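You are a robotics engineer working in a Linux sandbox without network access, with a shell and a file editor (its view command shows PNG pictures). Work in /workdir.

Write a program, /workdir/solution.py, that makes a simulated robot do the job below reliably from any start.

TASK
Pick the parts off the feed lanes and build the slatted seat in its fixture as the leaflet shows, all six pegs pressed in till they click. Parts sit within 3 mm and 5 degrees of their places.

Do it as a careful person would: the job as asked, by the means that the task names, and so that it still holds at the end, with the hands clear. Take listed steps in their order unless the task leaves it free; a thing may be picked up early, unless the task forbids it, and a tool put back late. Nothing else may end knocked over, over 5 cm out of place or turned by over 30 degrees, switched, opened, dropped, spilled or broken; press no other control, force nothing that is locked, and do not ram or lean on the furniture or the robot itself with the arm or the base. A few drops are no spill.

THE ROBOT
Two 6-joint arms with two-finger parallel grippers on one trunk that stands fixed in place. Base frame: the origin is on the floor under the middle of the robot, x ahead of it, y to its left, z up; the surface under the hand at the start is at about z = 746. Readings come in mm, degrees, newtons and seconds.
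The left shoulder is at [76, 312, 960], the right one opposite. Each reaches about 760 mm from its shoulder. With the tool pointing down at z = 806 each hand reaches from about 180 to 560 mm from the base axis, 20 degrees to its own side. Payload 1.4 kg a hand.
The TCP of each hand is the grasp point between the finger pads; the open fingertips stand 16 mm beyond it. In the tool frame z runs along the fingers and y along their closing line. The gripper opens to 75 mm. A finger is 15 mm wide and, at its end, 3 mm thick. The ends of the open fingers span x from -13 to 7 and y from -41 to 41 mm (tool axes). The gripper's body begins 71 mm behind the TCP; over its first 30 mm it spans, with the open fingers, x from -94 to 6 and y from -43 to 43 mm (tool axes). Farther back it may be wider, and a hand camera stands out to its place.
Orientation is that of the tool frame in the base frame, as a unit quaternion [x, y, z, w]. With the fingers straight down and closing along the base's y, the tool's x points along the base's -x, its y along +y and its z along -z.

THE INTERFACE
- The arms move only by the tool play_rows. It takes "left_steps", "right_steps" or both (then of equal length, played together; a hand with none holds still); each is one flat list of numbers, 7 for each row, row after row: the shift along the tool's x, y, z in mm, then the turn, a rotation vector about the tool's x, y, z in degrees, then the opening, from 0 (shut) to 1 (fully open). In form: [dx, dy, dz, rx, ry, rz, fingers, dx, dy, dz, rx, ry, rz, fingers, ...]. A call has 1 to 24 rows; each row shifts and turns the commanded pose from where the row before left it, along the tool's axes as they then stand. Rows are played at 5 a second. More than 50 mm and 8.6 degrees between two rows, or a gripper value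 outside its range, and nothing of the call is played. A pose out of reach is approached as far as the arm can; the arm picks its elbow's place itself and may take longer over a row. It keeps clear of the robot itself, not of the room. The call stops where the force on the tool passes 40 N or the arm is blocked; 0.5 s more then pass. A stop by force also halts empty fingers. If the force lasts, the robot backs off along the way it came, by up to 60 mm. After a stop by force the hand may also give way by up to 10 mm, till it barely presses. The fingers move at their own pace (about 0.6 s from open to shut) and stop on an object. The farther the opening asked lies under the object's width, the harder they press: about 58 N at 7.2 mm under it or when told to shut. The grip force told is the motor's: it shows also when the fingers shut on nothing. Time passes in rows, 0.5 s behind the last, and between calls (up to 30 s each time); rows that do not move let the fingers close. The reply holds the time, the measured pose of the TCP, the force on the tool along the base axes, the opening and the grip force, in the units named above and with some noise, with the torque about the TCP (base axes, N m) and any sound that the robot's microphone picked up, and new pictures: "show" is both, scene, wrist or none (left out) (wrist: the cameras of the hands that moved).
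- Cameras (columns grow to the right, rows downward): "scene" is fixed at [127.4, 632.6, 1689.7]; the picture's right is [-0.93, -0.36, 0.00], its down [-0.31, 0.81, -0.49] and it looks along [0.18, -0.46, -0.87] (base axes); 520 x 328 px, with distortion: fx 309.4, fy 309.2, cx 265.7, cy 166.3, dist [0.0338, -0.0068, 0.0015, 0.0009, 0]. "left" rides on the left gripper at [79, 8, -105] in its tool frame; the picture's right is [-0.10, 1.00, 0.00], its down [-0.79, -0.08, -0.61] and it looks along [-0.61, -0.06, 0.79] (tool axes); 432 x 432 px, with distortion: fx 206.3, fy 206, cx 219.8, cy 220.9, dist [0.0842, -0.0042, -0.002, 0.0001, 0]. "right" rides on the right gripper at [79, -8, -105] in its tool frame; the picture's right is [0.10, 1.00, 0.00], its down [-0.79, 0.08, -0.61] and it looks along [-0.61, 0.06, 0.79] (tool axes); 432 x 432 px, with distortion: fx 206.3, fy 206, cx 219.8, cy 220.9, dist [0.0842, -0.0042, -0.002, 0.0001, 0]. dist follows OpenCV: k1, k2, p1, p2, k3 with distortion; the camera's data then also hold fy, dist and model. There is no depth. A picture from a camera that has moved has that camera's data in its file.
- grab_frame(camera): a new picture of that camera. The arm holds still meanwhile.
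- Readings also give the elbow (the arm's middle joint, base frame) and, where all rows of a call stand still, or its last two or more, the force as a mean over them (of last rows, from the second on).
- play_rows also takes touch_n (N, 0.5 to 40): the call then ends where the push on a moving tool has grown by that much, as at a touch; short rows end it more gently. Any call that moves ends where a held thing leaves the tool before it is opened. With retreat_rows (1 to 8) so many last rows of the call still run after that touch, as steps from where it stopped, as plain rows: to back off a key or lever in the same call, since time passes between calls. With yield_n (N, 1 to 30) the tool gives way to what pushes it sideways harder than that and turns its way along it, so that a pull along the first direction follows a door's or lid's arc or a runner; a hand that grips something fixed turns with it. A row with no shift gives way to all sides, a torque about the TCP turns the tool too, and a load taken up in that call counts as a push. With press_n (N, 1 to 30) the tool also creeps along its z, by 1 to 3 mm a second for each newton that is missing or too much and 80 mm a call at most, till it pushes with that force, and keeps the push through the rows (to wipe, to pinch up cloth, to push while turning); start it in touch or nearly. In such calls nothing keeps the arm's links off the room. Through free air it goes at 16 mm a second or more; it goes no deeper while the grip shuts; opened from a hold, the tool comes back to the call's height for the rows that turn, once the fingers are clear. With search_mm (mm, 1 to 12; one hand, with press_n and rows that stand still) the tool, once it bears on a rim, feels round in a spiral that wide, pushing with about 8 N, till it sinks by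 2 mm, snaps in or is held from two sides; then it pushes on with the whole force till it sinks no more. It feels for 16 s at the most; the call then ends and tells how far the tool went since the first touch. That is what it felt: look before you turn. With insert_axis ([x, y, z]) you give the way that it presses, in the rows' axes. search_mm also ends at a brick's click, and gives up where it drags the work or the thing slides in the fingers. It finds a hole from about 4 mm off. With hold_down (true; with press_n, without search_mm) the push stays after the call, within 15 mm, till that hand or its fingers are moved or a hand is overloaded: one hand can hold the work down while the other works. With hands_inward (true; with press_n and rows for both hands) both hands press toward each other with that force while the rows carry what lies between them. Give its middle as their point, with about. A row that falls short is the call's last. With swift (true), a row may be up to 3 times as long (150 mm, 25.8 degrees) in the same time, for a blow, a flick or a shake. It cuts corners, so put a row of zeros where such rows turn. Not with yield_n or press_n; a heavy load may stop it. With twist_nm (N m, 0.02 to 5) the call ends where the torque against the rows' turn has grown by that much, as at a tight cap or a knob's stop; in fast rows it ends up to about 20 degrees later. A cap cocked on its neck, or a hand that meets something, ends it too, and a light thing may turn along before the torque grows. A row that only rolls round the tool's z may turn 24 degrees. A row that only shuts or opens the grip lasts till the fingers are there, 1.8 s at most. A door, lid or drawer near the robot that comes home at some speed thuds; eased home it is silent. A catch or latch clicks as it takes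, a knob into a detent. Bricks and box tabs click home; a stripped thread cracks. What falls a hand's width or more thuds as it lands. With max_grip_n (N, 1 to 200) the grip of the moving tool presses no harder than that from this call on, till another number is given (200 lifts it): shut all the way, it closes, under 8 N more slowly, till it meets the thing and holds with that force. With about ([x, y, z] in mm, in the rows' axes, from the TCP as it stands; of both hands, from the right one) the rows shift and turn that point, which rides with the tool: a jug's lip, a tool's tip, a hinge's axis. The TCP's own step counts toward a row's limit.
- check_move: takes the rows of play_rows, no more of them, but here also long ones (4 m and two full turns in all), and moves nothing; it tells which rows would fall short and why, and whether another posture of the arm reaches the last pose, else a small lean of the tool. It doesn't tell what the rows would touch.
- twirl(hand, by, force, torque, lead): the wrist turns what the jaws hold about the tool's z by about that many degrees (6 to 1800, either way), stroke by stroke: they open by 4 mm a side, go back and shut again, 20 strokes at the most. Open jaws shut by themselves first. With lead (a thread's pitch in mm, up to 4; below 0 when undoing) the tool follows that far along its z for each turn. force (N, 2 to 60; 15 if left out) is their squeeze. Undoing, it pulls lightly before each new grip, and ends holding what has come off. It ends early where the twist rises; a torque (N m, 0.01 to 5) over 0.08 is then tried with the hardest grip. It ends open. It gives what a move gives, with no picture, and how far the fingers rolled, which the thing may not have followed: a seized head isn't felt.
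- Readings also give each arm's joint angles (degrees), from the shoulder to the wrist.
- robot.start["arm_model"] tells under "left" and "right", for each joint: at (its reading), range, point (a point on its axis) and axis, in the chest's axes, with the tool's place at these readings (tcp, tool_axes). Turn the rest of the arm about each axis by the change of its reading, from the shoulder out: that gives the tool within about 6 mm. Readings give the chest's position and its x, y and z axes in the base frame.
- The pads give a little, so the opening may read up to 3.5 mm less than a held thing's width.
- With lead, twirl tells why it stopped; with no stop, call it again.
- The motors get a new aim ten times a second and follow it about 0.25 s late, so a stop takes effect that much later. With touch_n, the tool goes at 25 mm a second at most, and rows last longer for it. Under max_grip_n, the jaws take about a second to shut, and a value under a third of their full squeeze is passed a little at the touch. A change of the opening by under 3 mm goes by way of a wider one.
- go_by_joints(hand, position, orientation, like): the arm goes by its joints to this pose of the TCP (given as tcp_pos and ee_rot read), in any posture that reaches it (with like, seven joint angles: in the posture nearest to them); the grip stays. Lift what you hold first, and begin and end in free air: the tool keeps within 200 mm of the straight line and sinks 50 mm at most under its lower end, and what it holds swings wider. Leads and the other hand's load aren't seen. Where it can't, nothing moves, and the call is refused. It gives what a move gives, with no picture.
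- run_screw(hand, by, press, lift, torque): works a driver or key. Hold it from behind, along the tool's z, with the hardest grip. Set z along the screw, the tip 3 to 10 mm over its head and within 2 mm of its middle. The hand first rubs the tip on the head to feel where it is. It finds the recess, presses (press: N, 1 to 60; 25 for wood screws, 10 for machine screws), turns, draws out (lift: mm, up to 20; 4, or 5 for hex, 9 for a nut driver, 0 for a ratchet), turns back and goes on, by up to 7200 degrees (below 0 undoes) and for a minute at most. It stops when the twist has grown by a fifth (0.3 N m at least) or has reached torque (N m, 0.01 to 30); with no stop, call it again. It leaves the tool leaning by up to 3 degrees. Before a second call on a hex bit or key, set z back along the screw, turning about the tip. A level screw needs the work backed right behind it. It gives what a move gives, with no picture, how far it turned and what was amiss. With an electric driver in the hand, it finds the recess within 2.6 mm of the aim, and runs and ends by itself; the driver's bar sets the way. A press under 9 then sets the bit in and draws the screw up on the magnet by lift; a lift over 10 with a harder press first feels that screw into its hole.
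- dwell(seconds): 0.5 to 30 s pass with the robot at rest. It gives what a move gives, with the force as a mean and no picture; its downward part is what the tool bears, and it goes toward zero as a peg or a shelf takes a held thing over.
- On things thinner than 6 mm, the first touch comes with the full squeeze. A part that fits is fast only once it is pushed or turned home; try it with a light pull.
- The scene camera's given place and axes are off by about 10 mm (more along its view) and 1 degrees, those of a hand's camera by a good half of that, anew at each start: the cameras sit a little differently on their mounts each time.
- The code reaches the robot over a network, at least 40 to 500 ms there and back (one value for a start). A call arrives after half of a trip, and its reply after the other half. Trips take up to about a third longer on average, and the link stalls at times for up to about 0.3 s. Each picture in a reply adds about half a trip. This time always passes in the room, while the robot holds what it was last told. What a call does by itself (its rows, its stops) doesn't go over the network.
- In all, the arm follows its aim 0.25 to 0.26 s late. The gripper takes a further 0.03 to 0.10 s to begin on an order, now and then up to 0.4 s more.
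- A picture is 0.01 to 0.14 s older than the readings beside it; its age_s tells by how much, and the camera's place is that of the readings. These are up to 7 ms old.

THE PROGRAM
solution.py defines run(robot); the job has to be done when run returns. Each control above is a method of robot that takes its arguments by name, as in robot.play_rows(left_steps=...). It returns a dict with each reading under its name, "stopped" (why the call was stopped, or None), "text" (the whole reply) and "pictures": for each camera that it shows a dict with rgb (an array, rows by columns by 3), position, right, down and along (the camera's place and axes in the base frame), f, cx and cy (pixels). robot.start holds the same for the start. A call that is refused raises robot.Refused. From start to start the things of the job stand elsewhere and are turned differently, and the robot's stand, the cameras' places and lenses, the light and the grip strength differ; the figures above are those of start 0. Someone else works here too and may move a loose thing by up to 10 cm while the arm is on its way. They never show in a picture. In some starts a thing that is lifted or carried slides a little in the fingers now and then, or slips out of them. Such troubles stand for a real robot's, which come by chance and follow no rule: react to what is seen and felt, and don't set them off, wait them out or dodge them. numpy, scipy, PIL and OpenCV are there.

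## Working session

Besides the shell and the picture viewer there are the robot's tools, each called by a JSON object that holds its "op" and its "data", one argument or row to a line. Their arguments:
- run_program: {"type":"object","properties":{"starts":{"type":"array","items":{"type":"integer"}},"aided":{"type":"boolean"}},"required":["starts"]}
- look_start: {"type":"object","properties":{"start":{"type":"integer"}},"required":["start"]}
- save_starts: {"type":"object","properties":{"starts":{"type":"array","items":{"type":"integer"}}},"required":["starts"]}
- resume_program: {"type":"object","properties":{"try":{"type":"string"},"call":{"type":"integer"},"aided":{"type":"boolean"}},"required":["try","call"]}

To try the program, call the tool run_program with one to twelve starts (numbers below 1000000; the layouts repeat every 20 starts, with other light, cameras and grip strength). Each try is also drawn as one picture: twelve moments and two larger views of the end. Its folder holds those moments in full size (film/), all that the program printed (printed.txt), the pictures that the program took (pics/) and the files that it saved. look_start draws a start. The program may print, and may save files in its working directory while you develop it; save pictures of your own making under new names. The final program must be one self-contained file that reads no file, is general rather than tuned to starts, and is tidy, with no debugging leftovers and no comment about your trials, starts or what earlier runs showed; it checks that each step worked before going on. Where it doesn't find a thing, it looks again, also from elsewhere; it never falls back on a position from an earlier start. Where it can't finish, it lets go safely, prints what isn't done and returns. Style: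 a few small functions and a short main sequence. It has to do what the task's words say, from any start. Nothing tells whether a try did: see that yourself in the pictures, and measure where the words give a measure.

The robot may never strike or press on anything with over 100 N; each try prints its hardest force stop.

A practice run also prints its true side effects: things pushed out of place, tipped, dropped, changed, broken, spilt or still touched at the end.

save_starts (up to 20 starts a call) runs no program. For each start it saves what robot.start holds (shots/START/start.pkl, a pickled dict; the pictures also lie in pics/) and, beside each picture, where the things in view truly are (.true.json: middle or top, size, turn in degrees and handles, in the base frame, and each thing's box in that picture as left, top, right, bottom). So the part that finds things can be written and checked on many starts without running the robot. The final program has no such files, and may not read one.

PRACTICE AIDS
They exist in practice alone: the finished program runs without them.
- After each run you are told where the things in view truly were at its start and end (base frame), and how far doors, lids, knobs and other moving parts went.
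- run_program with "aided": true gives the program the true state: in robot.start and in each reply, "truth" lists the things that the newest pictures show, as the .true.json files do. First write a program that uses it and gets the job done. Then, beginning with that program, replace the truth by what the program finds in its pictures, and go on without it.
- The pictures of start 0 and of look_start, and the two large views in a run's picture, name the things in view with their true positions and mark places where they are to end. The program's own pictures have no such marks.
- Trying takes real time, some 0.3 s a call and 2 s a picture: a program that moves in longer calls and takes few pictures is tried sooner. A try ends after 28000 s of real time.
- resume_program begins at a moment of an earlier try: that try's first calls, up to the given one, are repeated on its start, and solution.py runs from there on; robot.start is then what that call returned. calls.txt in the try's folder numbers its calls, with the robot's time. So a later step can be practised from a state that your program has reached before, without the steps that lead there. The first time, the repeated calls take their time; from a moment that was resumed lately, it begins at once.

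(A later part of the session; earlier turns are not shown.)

```bash
cd /workdir; cat src/d_survey.py
```

```text
# ---------------------------------------------------------------- the cell

SLOTS = {"pale slat": [pose(x, 0, 9, rz=90) for x in (-116, 0, 116)],
         "brown slat": [pose(x, 0, 9, rz=90) for x in (-58, 58)],
         "side rail": [pose(0, y, 27) for y in (-90, 90)],
         "cross rail": [pose(x, 0, 31.5, rz=90) for x in (-116, 116)],
         "peg": [pose(x, y, 46) for x in (116, 0, -116) for y in (-90, 90)]}
GROUND = np.array([box(-900, 900, -900, 900, -99, TABLE), box(-151, 151, -160, 160, -99, 0),
                   *(box(x0, x1, *lane, -99, top) for lane in ((-440, -168), (168, 510))
                     for x0, x1, top in ((-171, -146, 70), (-126, -111, 40), (111, 126, 40), (-146, 146, -4)))])
FACES = poses(grid(*[[0]] * 3, (0, 90, 180, 270), [0], [0]))
RIGID = spread(*[1e-3] * 6)
CARRY = 140
JOLTED = spread(2, 1.5, 2, 3, 1, 0.7)
PEG_SPREAD = spread(3, 3, 1.5, 2.5, 2.5, 0.01)
PEG_BODY = np.array([point for point in grid(*[np.linspace(-8, 8, 7)] * 2, np.arange(-39, 5, 2.7))
                     if norm(point[:2]) < (9 if point[2] > -5 else 4.8)])
NUDGES = poses(grid(*[range(-4, 5, 2)] * 2, *[[0]] * 4))


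class Cell:
    """The arms and all that is known to lie on the table."""

    def __init__(self, robot):
        self.robot, self.arms = robot, [Arm(robot, "right"), Arm(robot, "left")]
        self.fixed = [Thing("fixture", FIXTURE, np.eye(4), RIGID), Thing("stand", STAND, np.eye(4), RIGID)]
        self.loose, self.placed, self.rests, self.setbacks, self.busy = [], [], [], 0, self.arms[0]

    def things(self, but=None):
        return [thing for thing in self.fixed + self.placed + self.loose if thing is not but]

    def all(self, kind):
        return [thing for thing in self.loose if thing.kind == kind]

    def free_slots(self, kind):
        return [slot for slot in SLOTS[kind] if apart(slot, [thing for thing in self.placed if thing.kind == kind])]

    def missing(self, kind):
        return len(self.all(kind)) < len(self.free_slots(kind))

    def forget(self, thing):
        (self.loose if thing in self.loose else self.placed).remove(thing)

    def unclicked(self):
        return [thing for thing in self.placed if thing.kind == "peg" and not thing.clicked]

    def doubt(self, *shape):
        """Random costs that grow with each step that gained nothing, so that a plan that failed is not made again."""
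        return np.random.default_rng(self.setbacks).random(shape) * self.setbacks

    def look(self, arm, reaches=(3, 2, 1.5, 1, 1), view=None):
        """Take a picture, and correct the arm's calibration and the things' poses by it."""
        view = view or arm.view()
        things, farthest = self.things() + [arm.load] * bool(arm.load), {"leaflet": 0, "peg": 240}
        fit(view, [thing for thing in things if norm(view.seen_from(thing)[:3, 3]) < farthest.get(thing.kind, 999)], reaches)
        arm.calibration.update(view)
        return view


def apart(at, things, gap=40):
    return all(norm((at - thing.pose)[:3, 3]) > gap for thing in things)


def gaps(boxes, points):
    """The distance from each point to the nearest box, negative inside."""
    beyond = np.maximum(boxes[:, 0] - points[:, None], points[:, None] - boxes[:, 1])
    return (norm(np.maximum(beyond, 0), axis=2) + np.minimum(beyond.max(2), 0)).min(1)


def room(points, things, enough=12):
    """The free space round each point, counted up to what is enough."""
    flat = points.reshape(-1, 3)
    free = np.full(len(flat), float(enough))
    for boxes, at in [*((part[None], np.eye(4)) for part in GROUND), *((t.shape.boxes, t.pose) for t in things)]:
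        local = apply(inv(at), flat)
        near = ((local > boxes.min((0, 1)) - enough) & (local < boxes.max((0, 1)) + enough)).all(1)
        free[near] = np.minimum(free[near], gaps(boxes, local[near]))
    return free.reshape(points.shape[:-1])


def hand_points(arm, opening):
    """Points on the outside of the fingers, the gripper's body and its camera, in the tool frame."""
    points = []
    for z in (16, 12, 7, 1, -6, -14, -23, -32, -38, -44, -54):
        thick = np.interp(-z, (-16, -13, -5, 11, 29, 45, 62), (2.5, 3, 4.3, 7.1, 14.7, 21.3, 23))
        back = np.interp(-z, (-16, -2.5, 10, 26, 38, 44), (-6, -17, -25, -36, -62, -94))
        for x, y in ((7, 0), (7, thick), (back / 2, 0), (back / 2, 0.8 * thick), (back, 0), (back, 0.5 * thick)):
            points += [(x, side * (opening / 2 + y), z) for side in (-1, 1)]
    return np.vstack([points, grid((-94, -60, -27, 6), (-44, -22, 0, 22, 44), (-62, -95, -130)),
                      grid((61, 77, 94), 8 * arm.side + np.array([-15, 0, 15]), (-106, -123, -140))])


def travel(arm, goal):
    """Go up to the carrying height, over, and stop above the goal."""
    here = arm.tool()
    if here[2, 3] < CARRY - 15:
        arm.move(arm.within_reach(raised(here, CARRY - here[2, 3])))
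    arm.swing(arm.within_reach(raised(goal, max(CARRY - goal[2, 3], 0))))


def park(arm):
    goal = arm.calibration.base @ pose(270, 400 * arm.side, 970) @ DOWN
    if norm((goal - arm.tool())[:3, 3]) > 40:
        travel(arm, goal)


def make_way(cell, arm):
    """Give the table to this arm."""
    cell.busy = arm
    for other in cell.arms:
        if other is not arm:
            park(other)


# ---------------------------------------------------------------- finding the work

def calibrate_mount(arm, pictures):
    """Find the camera's place on the hand from the fingers' outline, which is the same in all pictures."""
    view = View({**pictures[0], "rgb": np.mean([p["rgb"] for p in pictures], axis=0)}, np.eye(4), RIGID)
    shape, steps = finger_shape(arm.opening), np.arange(-12, 12.1, 1.5)
    places = poses(grid(steps, steps, 2 * steps, [0], [0], [0])) @ inv(arm.mount)
    fingers = Thing("fingers", shape, places[rate(view, shape, places, 1.5).argmax()], spread(4, 4, 4, 0.5, 0.5, 0.5), True)
    fit(view, [fingers], (3, 2, 2, 1.5, 1, 1, 1))
    print("mount", twist(inv(fingers.pose)), fingers.support) #D
    arm.calibration.mount = inv(fingers.pose)


def merit(thing):
    return thing.support * thing.samples / (thing.samples + 20)


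def best_fit(view, kind, shape, places, cov, blur=1.2, reaches=(3, 2, 1.5, 1, 1), tries=3, scenery=()):
    """Fit a thing from the best rated of these places in the world, and return the best fit."""
    places, results = inv(view.pose) @ places, []
    for index in np.argsort(-rate(view, shape, places, blur))[:tries]:
        results.append(Thing(kind, shape, places[index], cov, True))
        fit(view, results[-1:], reaches, scenery)
    best = max(results, key=merit)
    return Thing(kind, shape, view.pose @ best.pose, cov, False, best.support, best.samples)


def refind(view, thing, places, cov, scenery):
    """Move the thing to one of these places, if it fits the view clearly better there than where it is."""
    here = view.pose @ view.seen_from(thing)
    stays = best_fit(view, thing.kind, thing.shape, here[None], thing.cov, scenery=scenery)
    moved = best_fit(view, thing.kind, thing.shape, places, cov, scenery=scenery)
    print("  refind", thing.kind, twist(inv(here) @ moved.pose), round(merit(stays), 2), round(merit(moved), 2), "JUMP" * int(merit(moved) > merit(stays) + 0.13)) #D
    if merit(moved) > merit(stays) + 0.13:
        thing.pose, thing.cov = inv(view.pose) @ moved.pose if thing.held else moved.pose, cov


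def plate_contrast(view, places):
    """How much brighter the fixture's blocks are than its plate, if it lay at each of these places."""
    grey = view.smooth.min(2)
    at = lambda points: view.project(apply(inv(view.pose) @ places, points))
    blocks = np.vstack([FIXTURE.boxes.mean(1), grid((-100, -50, 50, 100), (-146, 146), [8])])
    white = sample(cv2.blur(cv2.dilate(grey, np.ones((5, 5))), (5, 5)), at(blocks))
    dark = sample(grey * view.clear, at(grid(range(-120, 121, 40), range(-90, 91, 45), [0])))
    return white.mean(1) - np.where(dark > 0, dark, 130).mean(1)


def spot_fixture(view):
    places = poses(grid(range(250, 560, 10), range(-120, 220, 10), (730, 750, 770), [0], [0], range(-16, 17, 4)))
    score, steps = plate_contrast(view, places), np.arange(-8, 9, 4)
    for _ in range(4):
        best = places[score.argmax()]
        score[norm((places - best)[:, :2, 3], axis=1) < 21] = -np.inf
        near = best @ poses(grid(steps, steps, 2 * steps, steps / 2, steps / 2, steps / 2))
        near = near[np.argsort(-plate_contrast(view, near))[:3000]]
        found = best_fit(view, "fixture", FIXTURE, near, spread(20, 20, 20, 4, 4, 4), 2, (5, 4, 3, 2, 1.5, 1, 1), 4)
        if found.support > 0.66 and found.samples > 150:
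            return found.pose
    return None


def find_fixture(arm):
    """Look over the table for the fixture, and put the world frame on it. Returns the view, placed in that frame."""
    for x, y, z in ((290, 70, 990), (370, 70, 970), (220, 0, 990), (290, 220, 990)):
        arm.swing(pose(x, y * arm.side, z) @ DOWN)
        view = arm.view()
        seen = spot_fixture(view)
        if seen is not None:
            arm.calibration.base = inv(pose(*seen[:2, 3], 750))
            view.pose, view.cov = inv(seen) @ view.pose, spread(1, 1, 1, 0.2, 0.2, 0.2)
            return view
    raise Failed("the fixture was not found")


def calibrate(cell, arm):
    """Find the fixture, and calibrate the arm and its camera on views of it."""
    first, joints, shots = find_fixture(arm), arm.joints, []
    for goal in (pose(-30, 60 * arm.side, 170), pose(-10, 20 * arm.side, 140, rz=-75 * arm.side),
                 pose(-45, 200 * arm.side, 190, rx=15), pose(-45, 120 * arm.side, 150, rx=-15)):
        arm.swing(arm.within_reach(goal @ DOWN))
        shots.append((arm.picture(), arm.joints))
    calibrate_mount(arm, [picture for picture, _ in shots])
    arm.calibration.predict(joints)
    arm.calibration.update(first)
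    for shot in shots:
        cell.look(arm, (4, 3, 2, 1.5, 1, 1), arm.view(*shot))


def lowest_edge(shape, at):
    corners = apply(at, shape.corners)
    return corners[np.argsort(corners[:, 2])[:2]]


def lane_pose(shape, x, y, roll=45):
    """Where a part lies in V-shaped rests whose bottom is at that y."""
    return pose(*[x, y, 20] - lowest_edge(shape, pose(rx=roll)).mean(0), rx=roll)


def in_lane(part):
    """Whether the part lies top up in the rests of a lane."""
    ends = lowest_edge(part.shape, part.pose)
    return abs(ends[:, 2] - 20).max() < 6 and np.ptp(ends[:, 1]) < 15 and abs(part.pose[2, 2] - 0.7) < 0.15


def redness_of(view, part):
    pixels = view.pixels(apply(part.pose, [[x, 0, part.shape.size[2] / 2] for x in range(-70, 71, 10)]))[None]
    return np.median(np.append(sample(view.redness, pixels)[sample(view.clear, pixels) > 0], 0))


def spot_parts(view, side):
    """Fits of all kinds of parts to what this view shows of the lane at that side, each with its score."""
    places, found = grid(range(-12, 13, 6), side * np.arange(170, 540, 2.0)), []
    for kind in ("pale slat", "side rail", "cross rail"):
        trials = np.array([lane_pose(SHAPES[kind], *place) for place in places])
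        score = rate(view, SHAPES[kind], inv(view.pose) @ trials, 1.2)
        for _ in range(7):
            best = score.argmax()
            score[abs(places[:, 1] - places[best, 1]) < 20] = -np.inf
            part = best_fit(view, kind, SHAPES[kind], trials[[best]], spread(4, 3, 3, 1.5, 0.7, 0.7))
            red, (aside, _, depth) = redness_of(view, part), view.seen_from(part)[:3, 3]
            if red > 0.11 and kind == "pale slat":
                part.kind, part.shape = "brown slat", SHAPES["brown slat"]
            if merit(part) > 0.68 and red > 0.01 and (red > 0.11) == (part.kind == "brown slat"):
                found.append((merit(part) - 0.3 * abs(aside) / depth, part))
    return found


def spot_leaflet(view):
    places = poses(grid(range(240, 420, 8), range(-200, 200, 12), [TABLE], [0], [0], range(-18, 19, 6))) @ pose(ry=-63)
    return best_fit(view, "leaflet", LEAFLET, places, spread(2, 10, 10, 4, 1, 2), 3, (6, 4, 3, 2, 1.5, 1))


def covered(view, points, things):
    """Whether one of the points is hidden behind one of the things."""
    points = np.vstack([view.pose[:3, 3], points])
    return any(hidden(thing.shape.boxes, *np.split(apply(inv(thing.pose), points), [1])).any() for thing in things)


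def in_sight(view, points, things):
    """Whether the view shows all these points, and from near by."""
    near = norm(points[0] - view.pose[:3, 3]) < 400
    return near and sample(view.clear, view.pixels([points])).min() > 0.9 and not covered(view, points, things)


def head_missing(view, peg, things):
    """Whether the view shows that there is no peg's head where this one's should be."""
    head = peg.pose[:3, 3] + grid((-3, 3), (-3, 3), [0])
    return sample(view.redness, view.pixels([head])).max() < 0.05 and in_sight(view, head, things)


def landing(view, pixel, gap, things):
    """The first point on the pixel's ray that comes that near to anything."""
    ray = view.pose[:3, 3] + unit(view.rays([pixel])) * np.arange(60, 600, 1.5)[:, None]
    return ray[np.argmax(room(ray, things) < gap)]


def accounted_for(view, mask, things, kinds):
    """Those pixels of the mask in which the nearest thing is of one of these kinds."""
    eye, ends = view.pose[:3, 3], view.pose[:3, 3] + view.rays(np.argwhere(mask)[:, ::-1])
    things = [thing for thing in things if thing.kind != "stand"]
    depths = [free_sight(thing.shape.boxes + np.array([[-2], [2]]) * (thing.kind in kinds),
                         apply(inv(thing.pose), eye), apply(inv(thing.pose), ends)) for thing in things]
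    known = mask.copy()
    known[mask] = np.array([False] + [thing.kind in kinds for thing in things])[np.argmin([np.full(len(ends), 900), *depths], 0)]
    return known


def votes_of(view, colour, things, kinds):
    """A map from -1 to 1 of how much the view has of a colour, which counts little on known things of these kinds."""
    return np.float32(np.where(accounted_for(view, colour * view.clear > 0, things, kinds), 0.25, colour) * view.clear)


def red_cover(view, votes, places):
    """How well a peg at each of these places would fill a red patch of the view."""
    pixels = view.pixels(apply(places, PEG_BODY))
    return sample(votes, pixels).mean(1) * np.sqrt(norm(pixels - pixels.mean(1, keepdims=True), axis=2).mean(1))


def lying_peg(head, maps, things):
    """Search for the pose of a peg that lies with its head about there and best fills the red patches of the views."""
    maps, rng = [pair for pair in maps if in_sight(pair[0], head[None], things)], np.random.default_rng(0)
    places = np.array([pose(*head, rz=turn) @ pose(ry=tilt) for turn in range(0, 360, 6) for tilt in (60, 72, 84)])
    for size in (4, 4, 3, 2, 1, 0):
        free = room(apply(places, [[0, 0, 0], [0, 0, -37]]), things, 16)
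        score = sum(red_cover(*pair, places) for pair in maps) - abs(free - [9, 4]) @ [0.15, 0.15]
        steps = size * rng.normal(size=(400, 6)) * [1, 1, 1, 2, 2, 0]
        places = np.tile(places[np.argsort(-score)[:20]], (20, 1, 1)) @ poses(steps)
    return places[:3]


def spot_pegs(view, votes, maps, things):
    """Fits of a standing or lying peg to each dark red patch of the view that the things do not account for."""
    red, pegs = np.uint8((votes > 0.42) & (view.smooth[..., 1] < 140)), []
    thickness = cv2.GaussianBlur(cv2.distanceTransform(red, cv2.DIST_L2, 5), (0, 0), 1.5)
    for pixel in np.argwhere((thickness > 1) & (thickness == cv2.dilate(thickness, np.ones((15, 15)))))[:, ::-1]:
        hit, standing, fits = landing(view, pixel, 0, things)[None], view.on_level([pixel], TABLE + 40)[0], []
        if norm(standing - view.pose[:3, 3]) > 400:
            continue
        if not covered(view, standing, things) and room(standing - [0, 0, 30], things) > 2:
            fits.append(best_fit(view, "peg", PEG, pose(*standing) @ NUDGES, PEG_SPREAD, scenery=things))
        printed = any(gaps(t.shape.boxes, apply(inv(t.pose), hit)) < 4 for t in things if t.kind == "leaflet")
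        if not printed and not any(merit(peg) > 0.6 for peg in fits):
            places = lying_peg(landing(view, pixel, 9, things), maps, things)
            fits.append(best_fit(view, "peg", PEG, places, PEG_SPREAD / 3, scenery=things))
        pegs += sorted(((merit(peg) * (0.85 + 0.15 * peg.pose[2, 2]), peg) for peg in fits), key=lambda fit: fit[0])[-1:]
    return pegs


def add_pegs(cell, views, least):
    """Add the missing pegs, as far as these views show them with at least that score and agree on them."""
    things = cell.things()
    maps = [(view, votes_of(view, np.clip(view.redness / 0.06 - 1, -1, 1), things, ("brown slat", "peg"))) for view in views]
    for score, peg in sorted((fit for pair in maps for fit in spot_pegs(*pair, maps, things)), key=lambda fit: -fit[0]):
        new = apart(peg.pose, [other for other in cell.things() if other.kind == "peg"], 14)
        if score > least and new and cell.missing("peg") and not any(head_missing(view, peg, cell.things()) for view in views):
            cell.loose.append(peg)
            print("peg", round(score, 2), twist(peg.pose)) #D


def wood_map(view, things):
    """Votes for wood that the things do not account for. Glare may be wood too, where nothing white lies."""
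    colour, glare, eye = np.where(view.warm, 1, -1), view.smooth[..., 0] > 248, view.pose[:3, 3]
    white = np.vstack([GROUND[2:], STAND.boxes, FIXTURE.boxes]) + [[-3], [3]]
    elsewhere = free_sight(white, eye, eye + view.rays(np.argwhere(glare)[:, ::-1])) > 900
    colour[glare] = elsewhere | (view.smooth[glare, 2] < 245)
    return votes_of(view, colour, things, [*SLOTS, "leaflet"])


def wood_votes(maps, points):
    return sum(sample(votes, view.pixels(points)) for view, votes in maps)


def wood_cover(shape, places, maps, body):
    """How well a part at each of these places would fill a strip of wood, up to that strip's ends."""
    beyond = wood_votes(maps, apply(places, grid((-0.6, -0.54, 0.54, 0.6), [0], [0]) * shape.size))
    return wood_votes(maps, apply(places, body)).mean(1) - 0.3 * beyond.clip(0).mean(1)


def stray_places(shape, maps, things, rng, count=30000):
    """Random poses of a part that run through spots where the views agree on wood, the best first."""
    spots = grid(range(-200, 300, 8), range(-480, 560, 8), range(0, 90, 10))
    spots = spots[np.argsort(-wood_votes(maps, spots.reshape(-1, 9, 3)).ravel())[:3000]]
    spots = rng.choice(spots[np.argsort(room(spots, things) < 4, kind="stable")[:600]], count)
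    places = poses(np.c_[spots, np.zeros((count, 2)), rng.uniform(0, 180, count)])
    places = places @ poses(rng.normal(size=(count, 6)) * [0, 0, 0, 0, 8, 0])
    places = places @ poses(rng.uniform(-1, 1, (count, 6)) * [120, 0, 0, 180, 0, 0])
    return places[np.argsort(-wood_cover(shape, places, maps, grid(np.linspace(-120, 120, 8), [0], [0])))]


def narrow_down(shape, places, maps, things, rng, sizes, count):
    """Search on from the best of these places, in ever smaller random steps, for the poses that suit the views."""
    body = grid(np.linspace(-0.47, 0.47, 10), (-0.35, 0.35), (-0.3, 0.3)) * shape.size
    for size in sizes:
        steps = size * rng.normal(size=(count, 6)) * [4, 0.7, 0.9, 3, 0.5, 0.4]
        places = np.vstack([places, rng.choice(places, count) @ poses(steps)])
        free = room(apply(places, body), things)
        score = (wood_cover(shape, places, maps, body) + 0.5 * free.clip(max=0).mean(1) - 0.03 * free.min(1).clip(5)
                 + sum(rate(view, shape, inv(view.pose) @ places, 1 + size / 2, 50) for view, _ in maps))
        places = places[np.argsort(-score)[:count // 30]]
    return places


def fit_to_views(kind, at, views, things):
    """Fit a part to all these views. Returns the evidence for it, and the part."""
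    part, fits = Thing(kind, SHAPES[kind], at, JOLTED), []
    for view in views * 2:
        fits.append(Thing(kind, part.shape, inv(view.pose) @ part.pose, part.cov + JOLTED / 6, True))
        fit(view, fits[-1:], scenery=things)
        part.pose, part.cov = view.pose @ fits[-1].pose, fits[-1].cov
    matched, part.samples = np.sum([(one.matched, one.samples) for one in fits[len(views):]], axis=0)
    part.support = matched / (part.samples + 1)
    sunk = (room(apply(part.pose, [*part.shape.corners, *part.shape.boxes.mean(1)]), things) + 1.5).clip(max=0).sum()
    return matched - 0.4 * part.samples + 5 * sunk, part


def spot_stray(kind, views, things, rng):
    """The best fit of a part, in any pose, to wood that the things do not account for."""
    maps = [(view, wood_map(view, things)) for view in views]
    places = stray_places(SHAPES[kind], maps, things, rng)[:2000]
    middles = places[None, :, :3, 3]
    maps.sort(key=lambda pair: norm(middles - pair[0].pose[:3, 3]) / (sample(pair[0].clear, pair[0].pixels(middles)).mean() + 0.1))
    line = narrow_down(SHAPES[kind], places, maps[:4], things, rng, (4, 4, 3), 900)[0]
    places = line @ poses(grid(range(-90, 91, 4), [0], [0], (-20, -10, 0, 10, 20), [0], [0]))
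    fits = [fit_to_views(kind, at, [view for view, _ in maps[:4]], things) for face in FACES
            for at in narrow_down(SHAPES[kind], places @ face, maps[:4], things, rng, (2, 2, 1, 1), 240)[::4]]
    print("stray", kind, [int(fit[0]) for fit in fits], *[(twist(p.pose), round(merit(p), 2)) for p in [max(fits, key=lambda fit: fit[0])[1]]]) #D
    return max(fits, key=lambda fit: fit[0])[1]


def look_over(cell, at):
    """Look down on both ends of a part at this pose. Returns the views."""
    arm, views = cell.arms[int(at[1, 3] > -50)], []
    make_way(cell, arm)
    for x, y, _ in apply(at, [[-90, 0, 0], [90, 0, 0]]):
        travel(arm, pose(np.clip(x + 15, -100, 200), y, CARRY + 10) @ DOWN)
        views.append(cell.look(arm))
    return views


def add_stray(cell, kind, views, least):
    """Search the views for a part that lies astray, look at it from near by, and add it if all the views agree."""
    rng = np.random.default_rng(cell.setbacks)
    part = spot_stray(kind, views, cell.things(), rng)
    if merit(part) < 0.35:
        return
    part = spot_stray(kind, views + look_over(cell, part.pose), cell.things(), rng)
    print("! stray", kind, twist(part.pose), merit(part), _true(cell, part)) #D
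    if merit(part) > least and room(apply(part.pose, part.shape.boxes.mean(1)), cell.things()).mean() > 3:
        cell.loose.append(part)


def survey(cell, arm, shift):
    """Look over the arm's feed lane and add the parts in it, then look over its half of the table. Returns the views."""
    make_way(cell, arm)
    views = []
    for y in (335, 215, 50) if arm.side > 0 else (-370, -270, -90):
        travel(arm, pose(-45 + shift, y + shift, 190, rx=15) @ DOWN)
        views.append(cell.look(arm, (4, 3, 2, 1.5, 1, 1)))
    parts = [fit for view in views[:2] for fit in spot_parts(view, arm.side)] if any(map(cell.missing, SHAPES)) else []
    for score, part in sorted(parts, key=lambda fit: -fit[0]):
        if apart(part.pose, cell.loose) and cell.missing(part.kind):
            cell.loose.append(part)
            cell.rests.append(lowest_edge(part.shape, part.pose)[:, 1].mean())
            print("part", part.kind, round(score, 2), round(merit(part), 2), twist(part.pose), cell.rests[-1]) #D
    for x, y, turn, lean in ((170, 90, 0, 20), (170, 270, 0, 20), (215, 270, 100, 0)):
        travel(arm, pose(x + shift, (y - 2 * shift) * arm.side, 150, rz=turn * arm.side) @ DOWN @ pose(ry=-lean))
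        views.append(cell.look(arm, (5, 4, 3, 2, 1.5, 1, 1)))
    return views


def take_stock(cell, scene):
    """Find all that is still to be built in, looking again from elsewhere while something is missing.

    The scene is the pose of the hand that worked last: what it lost is likely to lie there.
    """
    for shift, least in ((0, 0.52), (25, 0.48), (-25, 0.42)):
        if not any(map(cell.missing, SLOTS)):
            return
        views = [view for arm in cell.arms for view in survey(cell, arm, shift)]
        views += look_over(cell, scene @ pose(rz=2 * shift))
        if not cell.all("leaflet"):
            leaflet = max(map(spot_leaflet, views[3::6]), key=merit)
            cell.loose += [leaflet] * int(merit(leaflet) > 0.5)
            print("leaflet", twist(leaflet.pose @ pose(ry=63)), merit(leaflet)) #D
        for kind in filter(cell.missing, SHAPES):
            add_stray(cell, kind, views, least + 0.22)
        if cell.missing("peg"):
            add_pegs(cell, views, least)
        print("stock", [len(cell.all(kind)) - len(cell.free_slots(kind)) for kind in SLOTS]) #D
```

```bash
cd /workdir; grep -h -i "too long\|refus\|lasted\|real" runs/03[01]*/trace.txt runs/03[01]*/printed.txt | cut -c1-260 | sort | uniq -c | head -20; for d in runs/031_start{209,212,214,219,211}; do echo $d; grep -E "^(hover|felt|! peg|Setback|Traceback|Done|Not|RESULT)|first touch" $d/trace.txt | tail -22 | cut -c1-260; done
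```

```text
runs/031_start209
felt [ 2.63  1.18 11.37  0.49 -1.5   0.38] [ 0.4 -0.4 -1.1] False
hover 1.3029164765187307 [-0.05 -0.36 39.98  0.12 -0.04  0.23] [   0.11    0.11    9.04  -12.71 -146.15    4.29]
  [call 623 t=947.5] the right tool went since the first touch: [2.7, -1.8, -19.3] | stopped in row 2 (right hand): it sank and bears again, or is held from two sides; the commanded pose is now the measured one
felt [ 3.2  -1.39 14.72 -0.41 -0.72  0.77] [ 0.1 -0.8 -0.8] False
hover 1.2886855655726435 [ 0.29 -0.32 40.27 -0.09 -0.09 -0.01] [   0.53   -0.19    8.13   -0.19 -145.41    1.47]
  [call 670 t=1033.9] the left tool went since the first touch: [-1.4, 0.9, -0.5]
felt [-0.94  1.53 31.84 -4.86 -5.33  0.72] [ 1.  -0.6  9.3] False
! peg not in [-0.98  0.22 33.09 -5.45 -5.43  0.36]
hover 1.409973705282042 [-0.28 -0.1  40.74  0.1   0.03 -0.02] [   0.95   -0.19    7.57   -0.02 -144.91    0.59]
  [call 687 t=1055.6] the left tool went since the first touch: [0.8, 0.9, -20.6] | stopped in row 2 (left hand): it sank and bears again, or is held from two sides; the commanded pose is now the measured one
felt [ 1.72  0.15 12.64  0.1  -2.55 -0.51] [ 0.3 -0.4 -0.7] False
Setback: practice drop of the peg.
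hover 1.2387735516915948 [ 0.91 -0.22 39.83 -0.12 -0.02 -0.1 ] [   2.49    0.04    7.57   24.91 -144.1    -6.08]
  [call 803 t=1252.4] the right tool went since the first touch: [-1.4, 0.5, -9.5] | stopped in row 2 (right hand): it sank and bears again, or is held from two sides; the commanded pose is now the measured one
felt [ 0.85  0.73 11.63  1.54 -2.33  0.44] [ 0.8  0.2 -0.2] False
hover 1.0725213344573084 [-0.63  0.36 37.96 -0.13 -0.03  0.06] [   2.17    0.09    8.54   25.21 -143.75   -7.72]
  [call 868 t=1335.7] the right tool went since the first touch: [0.3, 0.9, -7.3] | stopped in row 2 (right hand): it sank and bears again, or is held from two sides; the commanded pose is now the measured one
felt [ 1.64  1.85 13.93  0.44 -1.46  0.12] [-0.2 -0.2 -1.4] False
hover 1.5568864310811235 [ 0.05  0.42 39.44  0.    0.21  0.18] [   2.31    0.08    6.92   -0.51 -147.66    1.4 ]
  [call 922 t=1420.7] the right tool went since the first touch: [-0.8, -1.4, -4.1]
felt [-1.07 -1.88  9.27  0.56 -3.95  0.76] [-0.6  0.2  7.7] False
Done: the seat is built and all pegs are home.
runs/031_start212
  [call 497 t=761.7] the left tool went since the first touch: [-0.5, 0.1, -8.3] | stopped in row 2 (left hand): it sank and bears again, or is held from two sides; the commanded pose is now the measured one
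felt [ 0.91 -0.28 12.23 -0.49 -1.04 -0.47] [-0.3  0.1 -0.8] False
hover 5.4204346284154115 [ 0.04  0.32 39.74 -0.25 -0.18 -0.18] [  -1.36   -0.15    6.04    0.66 -146.11   -1.69]
  [call 542 t=832.4] the left tool went since the first touch: [0.4, 0.5, -7.8] | stopped in row 2 (left hand): it sank and bears again, or is held from two sides; the commanded pose is now the measured one
felt [ 1.51  0.53 13.1  -0.93 -1.12  0.44] [0.3 0.  0.2] False
hover 0.9712841855309934 [ 0.33  0.96 39.46  0.19 -0.06  0.18] [   0.96    0.01   10.27   12.42 -140.98   -5.06]
  [call 602 t=922.4] the right tool went since the first touch: [-1.8, 1.0, -9.2] | stopped in row 2 (right hand): it sank and bears again, or is held from two sides; the commanded pose is now the measured one
felt [ 0.56 -0.   13.06  0.18 -3.38  0.19] [-0.2  0.4  0. ] False
hover 1.4372952387364837 [ 0.1  -0.36 39.37 -0.17  0.04 -0.12] [   1.64   -0.13    7.95   -0.05 -145.6     1.11]
  [call 651 t=1002.1] the left tool went since the first touch: [0.5, 0.1, -6.5] | stopped in row 2 (left hand): it sank and bears again, or is held from two sides; the commanded pose is now the measured one
felt [ 2.64  1.41 14.01 -0.19 -0.85  0.69] [ 0.7 -0.7 -1.4] False
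hover 0.893630293103878 [-0.06 -0.03 38.4  -0.    0.05 -0.02] [   3.48   -0.14    7.62    0.19 -151.05   -0.26]
  [call 707 t=1079.6] the left tool went since the first touch: [-0.7, 1.5, -20.4] | stopped in row 2 (left hand): it sank and bears again, or is held from two sides; the commanded pose is now the measured one
felt [ 0.89  0.44 12.71  0.13 -0.43 -0.94] [ 0.3 -0.8 -1. ] False
hover 2.119006350669897 [ 0.1  -0.08 41.69 -0.05  0.06 -0.14] [   0.31    0.35   10.82    7.57 -131.9   -15.54]
  [call 761 t=1167.0] the right tool went since the first touch: [1.5, 2.2, -1.2]
felt [-1.4   5.8  31.31  1.28 -7.53 -1.98] [-4.3 -2.5 10.2] False
! peg not in [-2.52  4.81 34.56  5.92 -7.14  1.49]
hover 1.3036292462138723 [ 0.62 -0.52 39.68 -0.27 -0.01  0.11] [   0.21    0.49   10.19    5.85 -130.93   -5.91]
  [call 779 t=1191.1] the right tool went since the first touch: [-1.6, 1.4, -8.6] | stopped in row 2 (right hand): it sank and bears again, or is held from two sides; the commanded pose is now the measured one
felt [ 2.24  0.53 15.7  -1.17 -4.62 -0.4 ] [-1.1 -0.5  0.5] False
Done: the seat is built and all pegs are home.
runs/031_start214
felt [-0.77  0.28 32.33 -4.21 -0.29 -0.02] [-0.6 -1.5 11.1] False
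! peg not in [-1.35  0.27 33.47 -4.15 -0.17 -0.13]
hover 1.21409214759007 [ 0.01  0.49 39.97  0.2  -0.27  0.14] [   1.4    -0.03    8.27  -26.3  -148.78    5.76]
  [call 492 t=790.1] the left tool went since the first touch: [0.3, 0.5, -6.5] | stopped in row 2 (left hand): it sank and bears again, or is held from two sides; the commanded pose is now the measured one
felt [ 1.44 -1.03 14.24 -0.55 -1.1   1.03] [-0.1 -0.3 -0.1] False
hover 1.9146959740576484 [-0.44 -0.99 38.78 -0.29  0.04 -0.26] [  -0.68    0.13    8.99  -13.44 -147.13    6.38]
  [call 557 t=892.4] the right tool went since the first touch: [-0.9, 1.2, -9.0] | stopped in row 2 (right hand): it sank and bears again, or is held from two sides; the commanded pose is now the measured one
felt [ 1.18  1.23 12.52 -1.36 -2.84  0.23] [-0.1  0.6 -0.8] False
hover 2.6802740298843606 [-1.04 -0.59 38.88 -0.08  0.1   0.29] [  -1.7     0.03    8.88   -0.42 -143.64    1.31]
  [call 614 t=984.8] the left tool went since the first touch: [0.2, 1.0, -6.9] | stopped in row 2 (left hand): it sank and bears again, or is held from two sides; the commanded pose is now the measured one
felt [ 0.41 -0.25 13.85 -0.15 -1.58  1.25] [-0.3  0.  -1. ] False
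hover 4.545468833347638 [ 1.12 -0.79 39.82 -0.09  0.18 -0.12] [  -1.65    0.11    6.64   12.47 -146.94   -2.13]
  [call 669 t=1073.8] the right tool went since the first touch: [-0.2, -0.2, -6.8] | stopped in row 2 (right hand): it sank and bears again, or is held from two sides; the commanded pose is now the measured one
felt [ 1.7   1.56 15.01 -0.17 -1.51 -0.66] [-0.2  0.2  0.8] False
Setback: practice drop of the peg.
hover 0.8984656261122994 [ 0.46  0.96 38.77 -0.06  0.08  0.11] [   0.59    0.      9.31   -0.13 -151.2     0.49]
  [call 785 t=1268.6] the left tool went since the first touch: [1.5, -0.6, -21.2] | stopped in row 2 (left hand): it sank and bears again, or is held from two sides; the commanded pose is now the measured one
felt [ 1.13  0.68 12.07 -0.66 -1.79 -0.22] [-0.1 -0.2 -1.3] False
hover 0.9806009919848078 [ 0.68  0.25 38.38  0.18 -0.12 -0.07] [   2.75    0.12    8.46   -0.09 -152.92    1.17]
  [call 842 t=1351.1] the right tool went since the first touch: [0.1, -0.3, -6.3] | stopped in row 2 (right hand): it sank and bears again, or is held from two sides; the commanded pose is now the measured one
felt [ 2.27  0.21 14.6  -0.68 -0.55 -0.63] [ 1.   0.9 -1.9] False
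Done: the seat is built and all pegs are home.
runs/031_start219
  [call 602 t=853.9] the left tool went since the first touch: [-1.2, 0.2, -0.5]
felt [-2.77  3.12 30.82  3.23 -5.45 -0.87] [-1.8 -0.5  7.8] False
! peg not in [-0.56  1.96 33.42  3.46 -6.1  -0.96]
hover 4.20935551971629 [-0.01 -0.4  38.93 -0.08 -0.16  0.12] [  -0.57   -0.19    6.02    0.33 -152.66   -1.41]
  [call 617 t=873.5] the left tool went since the first touch: [0.3, 0.4, -6.4] | stopped in row 2 (left hand): it sank and bears again, or is held from two sides; the commanded pose is now the measured one
felt [ 1.35  0.51 14.7  -0.7  -0.37  0.35] [ 0.4  0.2 -0.7] False
hover 1.3163404615494978 [-0.33 -0.25 38.33 -0.15  0.17  0.05] [  -0.69   -0.11    8.15  -28.38 -161.41    4.02]
  [call 673 t=951.1] the left tool went since the first touch: [-1.4, 0.6, -18.8] | stopped in row 2 (left hand): it sank and bears again, or is held from two sides; the commanded pose is now the measured one
felt [ 0.7   0.39 13.62 -0.74  0.38  0.47] [-0.3  0.7  0.4] False
hover 0.2820039476511696 [-0.13 -0.32 39.27 -0.03  0.01 -0.07] [  -0.42    0.13   13.09   -0.2  -147.76    0.47]
  [call 721 t=1023.1] the right tool went since the first touch: [3.7, -1.5, -21.2] | stopped in row 2 (right hand): it sank and bears again, or is held from two sides; the commanded pose is now the measured one
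felt [ 3.81  0.3  10.78  0.71 -2.13  0.47] [-0.1 -0.7 -0.4] False
hover 5.694022588416209 [-0.74 -0.79 39.15  0.1   0.25  0.01] [  -0.53    0.08    6.28   -0.58 -151.57    3.58]
  [call 775 t=1099.0] the left tool went since the first touch: [0.7, 0.3, -6.7] | stopped in row 2 (left hand): it sank and bears again, or is held from two sides; the commanded pose is now the measured one
felt [ 2.09  1.27 13.39 -0.56 -0.35  0.3 ] [-0.3  0.8 -0.7] False
hover 1.0855655224637184 [-0.13 -0.1  39.83 -0.31  0.09 -0.01] [  -2.94   -0.01   12.     12.55 -143.4    -4.78]
  [call 829 t=1170.1] the right tool went since the first touch: [-0.5, 0.9, -7.6] | stopped in row 2 (right hand): it sank and bears again, or is held from two sides; the commanded pose is now the measured one
felt [ 0.94  1.6  14.53 -0.72 -1.73  0.57] [0.6 0.5 0.5] False
hover 1.5839484975255018 [-0.44  0.24 39.67  0.14  0.07 -0.04] [   3.88    0.28   10.06  -24.1  -158.88  -13.46]
  [call 891 t=1247.7] the left tool went since the first touch: [-0.1, -0.3, -6.3] | stopped in row 2 (left hand): it sank and bears again, or is held from two sides; the commanded pose is now the measured one
felt [ 1.7  -0.77 13.61  0.25 -0.28 -0.3 ] [-0.8 -0.9  1.5] False
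Done: the seat is built and all pegs are home.
runs/031_start211
felt [ 0.54  1.65 14.    2.95 -4.63 -0.4 ] [ 1.2  0.9 -0.7] False
hover 26.873402575409635 [-0.76 -0.06 39.72 -0.06  0.04  0.04] [  -1.04    0.06    8.78  -67.78 -132.72  -22.38]
  [call 724 t=1026.4] the right tool went since the first touch: [-1.1, 1.5, -0.8]
felt [ 4.47 -0.62 28.59 -2.82 -3.97 -1.11] [-0.2 -3.5  9.3] False
! peg not in [ 4.13 -1.18 31.58 -3.01 -4.33 -1.24]
hover 21.184205418434114 [ 0.72 -0.11 39.74 -0.09 -0.16  0.19] [  -1.53   -0.26    9.26  -67.41 -133.73  -25.33]
  [call 738 t=1058.2] the right tool went since the first touch: [-1.3, -0.9, -1.4]
felt [ 3.66 -0.17 26.64 -6.24 -7.36 -0.6 ] [2.2 0.  9. ] False
! peg not in [ 2.03 -2.22 29.79 -6.24 -7.62 -0.95]
hover 16.818800002914823 [ 4.68 -2.47 48.78 -3.7  -3.43  0.19] [  -3.15   -0.25   12.89  -67.28 -143.73  -35.29]
  [call 755 t=1092.8] the right tool went since the first touch: [-13.4, 0.3, -18.4]
felt [ 8.68 10.48  3.28  1.55 -6.3  -0.7 ] [-3.5 -2.6  7.7] False
Setback: the fingers missed a peg.
Setback: the fingers missed a peg.
Setback: the fingers missed a peg.
Setback: the fingers missed a peg.
Setback: the fingers missed a peg.
Setback: the fingers missed a peg.
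Setback: the fingers missed a peg.
Setback: the fingers missed a peg.
Setback: the fingers missed a peg.
Not done: click a peg home.
```

```bash
cd /workdir; grep -l "Traceback" runs/0[23]*/trace.txt | head -20; grep -h -A12 "Traceback" runs/03[01]*/trace.txt | grep -v "^  " | cut -c1-300 | sort | uniq -c; for f in $(grep -l Traceback runs/03[01]*/trace.txt); do echo $f; grep -B8 Traceback $f | cut -c1-220; tail -3 $(dirname $f)/calls.txt | cut -c1-400; done
```

```text
runs/024_start11/trace.txt
runs/026_start8/trace.txt
runs/027_start28/trace.txt
```

```bash
cd /workdir; grep -i -l "took too\|500\b.* s\|seconds" runs/0[23]*/printed.txt | head; grep -h "Stopped\|Setback" runs/03[01]*/printed.txt | sort | uniq -c | cut -c1-260
```

```text
      2 Setback: a brown slat is no longer where it was seen.
      3 Setback: a cross rail does not lie in its place.
      1 Setback: a pale slat does not go into its place.
      6 Setback: a pale slat does not lie in its place.
      8 Setback: a pale slat lies where the hands cannot take it.
      1 Setback: a peg does not go into its hole.
      7 Setback: a peg is no longer where it was seen.
      8 Setback: a peg lies where the hands cannot take it.
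      1 Setback: a side rail does not go into its place.
      1 Setback: a side rail is no longer where it was seen.
      1 Setback: no brown slat was found.
      2 Setback: no peg was found.
      2 Setback: practice drop of the brown slat.
      1 Setback: practice drop of the cross rail.
      2 Setback: practice drop of the pale slat.
      2 Setback: practice drop of the peg.
     10 Setback: the fingers missed a peg.
      3 Setback: the fingers missed the brown slat.
      5 Setback: the left hand did not get to its place.
      3 Setback: the pale slat slipped out of the fingers.
      1 Setback: the right hand did not get to its place.
      1 Setback: the side rail slipped out of the fingers.
      3 Stopped: the controller broke the call off; the robot may have moved.
```

```bash
cd /workdir; for f in $(grep -l "broke the call" runs/0*/trace.txt); do echo $f; grep -B7 -A6 "broke the call" $f | cut -c1-240 | head -24; done; for f in $(grep -l "broke the call" runs/0*/trace.txt); do tail -12 $(dirname $f)/calls.txt | cut -c1-250; done | head -50
```

```text
runs/031_start207/trace.txt
    settled 2 [ 0.82 -1.37 -1.16 -0.07  0.21  0.18]
  moved [ 1.25 -1.64  0.09 -0.01 -0.09 -0.12]
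  refind peg [-0.07 -0.02  0.12 -0.3  -0.05 -0.15] 0.61 0.61 
  look99 right t=906.0 rt=2462 cpu=97 c=608 innov [-0.3  0.8  0.1  0.1  0.  -0.1] fi0.92/100 pa0.77/122 pa0.80/37 pa0.96/28 br0.58/99 br0.83/72 si0.81/103 si0.82/116 cr0.82/123 cr0.17/80 pe0.92/40 le0.96/96 pe*0.79/70
    settled 5 [-0.82 -0.14 -1.03  0.14  0.09 -0.05]
hover 2.1279399170362883 [-0.13  0.12 38.69  0.16 -0.04  0.04] [  -0.23   -0.02    8.03   25.55 -143.54   -7.84]
== checkpoint 613 over hole rt=2524
Stopped: the controller broke the call off; the robot may have moved.
put down 0.17435622776581527 [178. -90.  30.   0.   0.   0.]
    settled 5 [-0.75 -1.75 -1.92 -0.27  0.02 -0.02]
  refind peg [-0.08 -0.05  0.08  0.33  0.07  0.16] 0.68 0.7 
  look100 right t=942.0 rt=3050 cpu=99 c=621 innov [ 0.5 -0.  -0.2 -0.2  0.2 -0.1] fi0.30/18 st0.56/109 pa0.69/15 si0.20/27 cr0.07/79 le0.96/96 pe1.00/9 pe*0.87/70
    settled 3 [ 1.26 -0.27 -0.31  0.2   0.29  0.05]
Not done: place a peg, place a peg, place a peg, place a peg, place a peg, click a peg home, click a peg home, click a peg home, click a peg home, click a peg home.
runs/031_start216/trace.txt
  look99 left t=771.8 rt=2803 cpu=141 c=524 innov [ 0.1  1.2  1.4  0.1 -0.2  0.1] fi0.99/135 pa0.92/37 pa0.74/25 pa0.98/127 br0.69/90 br0.92/91 si0.99/127 si1.00/89 cr0.97/58 cr0.83/93 le0.96/104 pe0.92/72 pe0.79/80 pe*0.74/62
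    settled 2 [ 0.57 -0.5   0.01  0.29  0.11 -0.12]
  refind peg [ 0.84  0.14 -1.51 -0.26 -2.58 -0.02] 0.59 0.64 
  look100 left t=774.1 rt=2807 cpu=141 c=527 innov [-0.2  0.3  0.1 -0.  -0.   0. ] fi0.98/81 pa0.97/37 pa0.96/20 pa0.98/116 br0.84/74 br0.92/84 si0.95/118 si1.00/80 cr0.95/61 cr0.89/72 pe0.85/43 le0.96/104 pe0.92/72 pe0.79/80 pe*0.78/62
    settled 6 [ 0.36 -0.13 -0.84 -0.03  0.09 -0.11]
hover 0.8946276543840588 [ 0.46  0.19 39.22  0.01 -0.1  -0.11] [  -0.7    -0.11    8.57   15.18 -171.23    0.44]
== checkpoint 533 over hole rt=2883
Stopped: the controller broke the call off; the robot may have moved.
put down 0.13063939815280468 [178. 120.  30.   0.   0.   0.]
    settled 4 [ 0.68  0.51 -2.35  0.28  0.   -0.06]
  refind peg [ 0.12  0.01 -0.03 -0.5  -1.52 -0.06] 0.67 0.72 
  look101 left t=805.7 rt=3447 cpu=143 c=541 innov [ 1.2 -0.4  0.4 -0.1  0.  -0.1] fi0.97/34 st1.00/80 pa1.00/9 si0.87/20 cr0.92/59 le0.96/104 pe0.92/72 pe*0.88/62
    settled 2 [ 0.7   0.67 -0.63  0.   -0.11  0.02]
Not done: place a peg, place a peg, place a peg, place a peg, click a peg home, click a peg home, click a peg home, click a peg home.
runs/031_start217/trace.txt
  look126 right t=1076.7 rt=4060 cpu=156 c=791 innov [ 0.3  0.6 -0.5  0.4 -0.1  0.1] fi0.99/50 pa0.79/20 pa0.80/130 br0.86/93 br0.79/85 si0.87/96 si0.89/127 cr0.95/36 cr0.64/102 pe0.92/37 pe0.93/41 pe0.95/48 le1.00/84 pe0.78/30 pe*0.75/63
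    settled 2 [ 1.4   0.55 -0.26  0.03  0.17 -0.02]
  refind peg [ 0.    0.13  0.14  0.56 -0.23  0.04] 0.62 0.62 
  look127 right t=1079.0 rt=4065 cpu=157 c=794 innov [-0.2  0.7  1.   0.1  0.1 -0. ] fi0.94/46 pa0.71/22 pa0.84/130 br0.69/85 br0.76/85 si0.86/93 si0.86/124 cr0.96/30 cr0.71/99 pe0.92/37 pe0.93/41 pe0.95/48 le1.00/84 pe*0.82/63
    settled 4 [-0.21 -0.19 -1.42  0.01 -0.09 -0.05]
hover 2.073810121915864 [-0.05  0.32 38.58 -0.07  0.07 -0.05] [  -1.93    0.1     7.7    81.52 -141.35  -14.05]
== checkpoint 798 over hole rt=4113
Stopped: the controller broke the call off; the robot may have moved.
put down 0.12711189571012463 [178. -90.  30.   0.   0. -40.]
    settled 3 [-0.46  0.15 -0.88 -0.09 -0.17 -0.03]
  refind peg [-0.03 -0.03  0.22  0.22  0.51  0.15] 0.69 0.69 
  look128 right t=1106.8 rt=4647 cpu=158 c=805 innov [-1.1  0.3  0.  -0.3  0.1 -0.1] fi0.86/39 st0.94/102 pa0.95/21 si0.93/30 cr0.92/88 pe0.92/37 pe0.93/41 pe0.95/48 le1.00/84 pe*0.91/63
    settled 2 [ 1.41  0.89  0.53  0.3   0.1  -0.23]
Not done: place a peg, place a peg, click a peg home, click a peg home.
619 941.1 s play_rows
620 942.0 s play_rows
621 942.2 s grab_frame
622 943.8 s play_rows
623 944.7 s play_rows
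624 945.7 s play_rows
625 947.9 s play_rows
626 949.2 s play_rows
627 950.6 s play_rows
628 951.5 s play_rows
629 952.9 s play_rows
630 957.8 s play_rows
538 804.1 s play_rows
539 804.9 s play_rows
540 805.7 s play_rows
541 805.8 s grab_frame
542 807.1 s play_rows
543 807.9 s play_rows
544 809.7 s play_rows
545 811.1 s play_rows
546 812.3 s play_rows
547 813.1 s play_rows
548 814.2 s play_rows
549 817.6 s play_rows
802 1105.1 s play_rows
803 1106.0 s play_rows
804 1106.8 s play_rows
805 1106.8 s grab_frame
806 1108.1 s play_rows
807 1108.8 s play_rows
808 1110.8 s play_rows
809 1112.0 s play_rows
810 1113.2 s play_rows
811 1113.9 s play_rows
812 1115.1 s play_rows
813 1119.5 s play_rows
```

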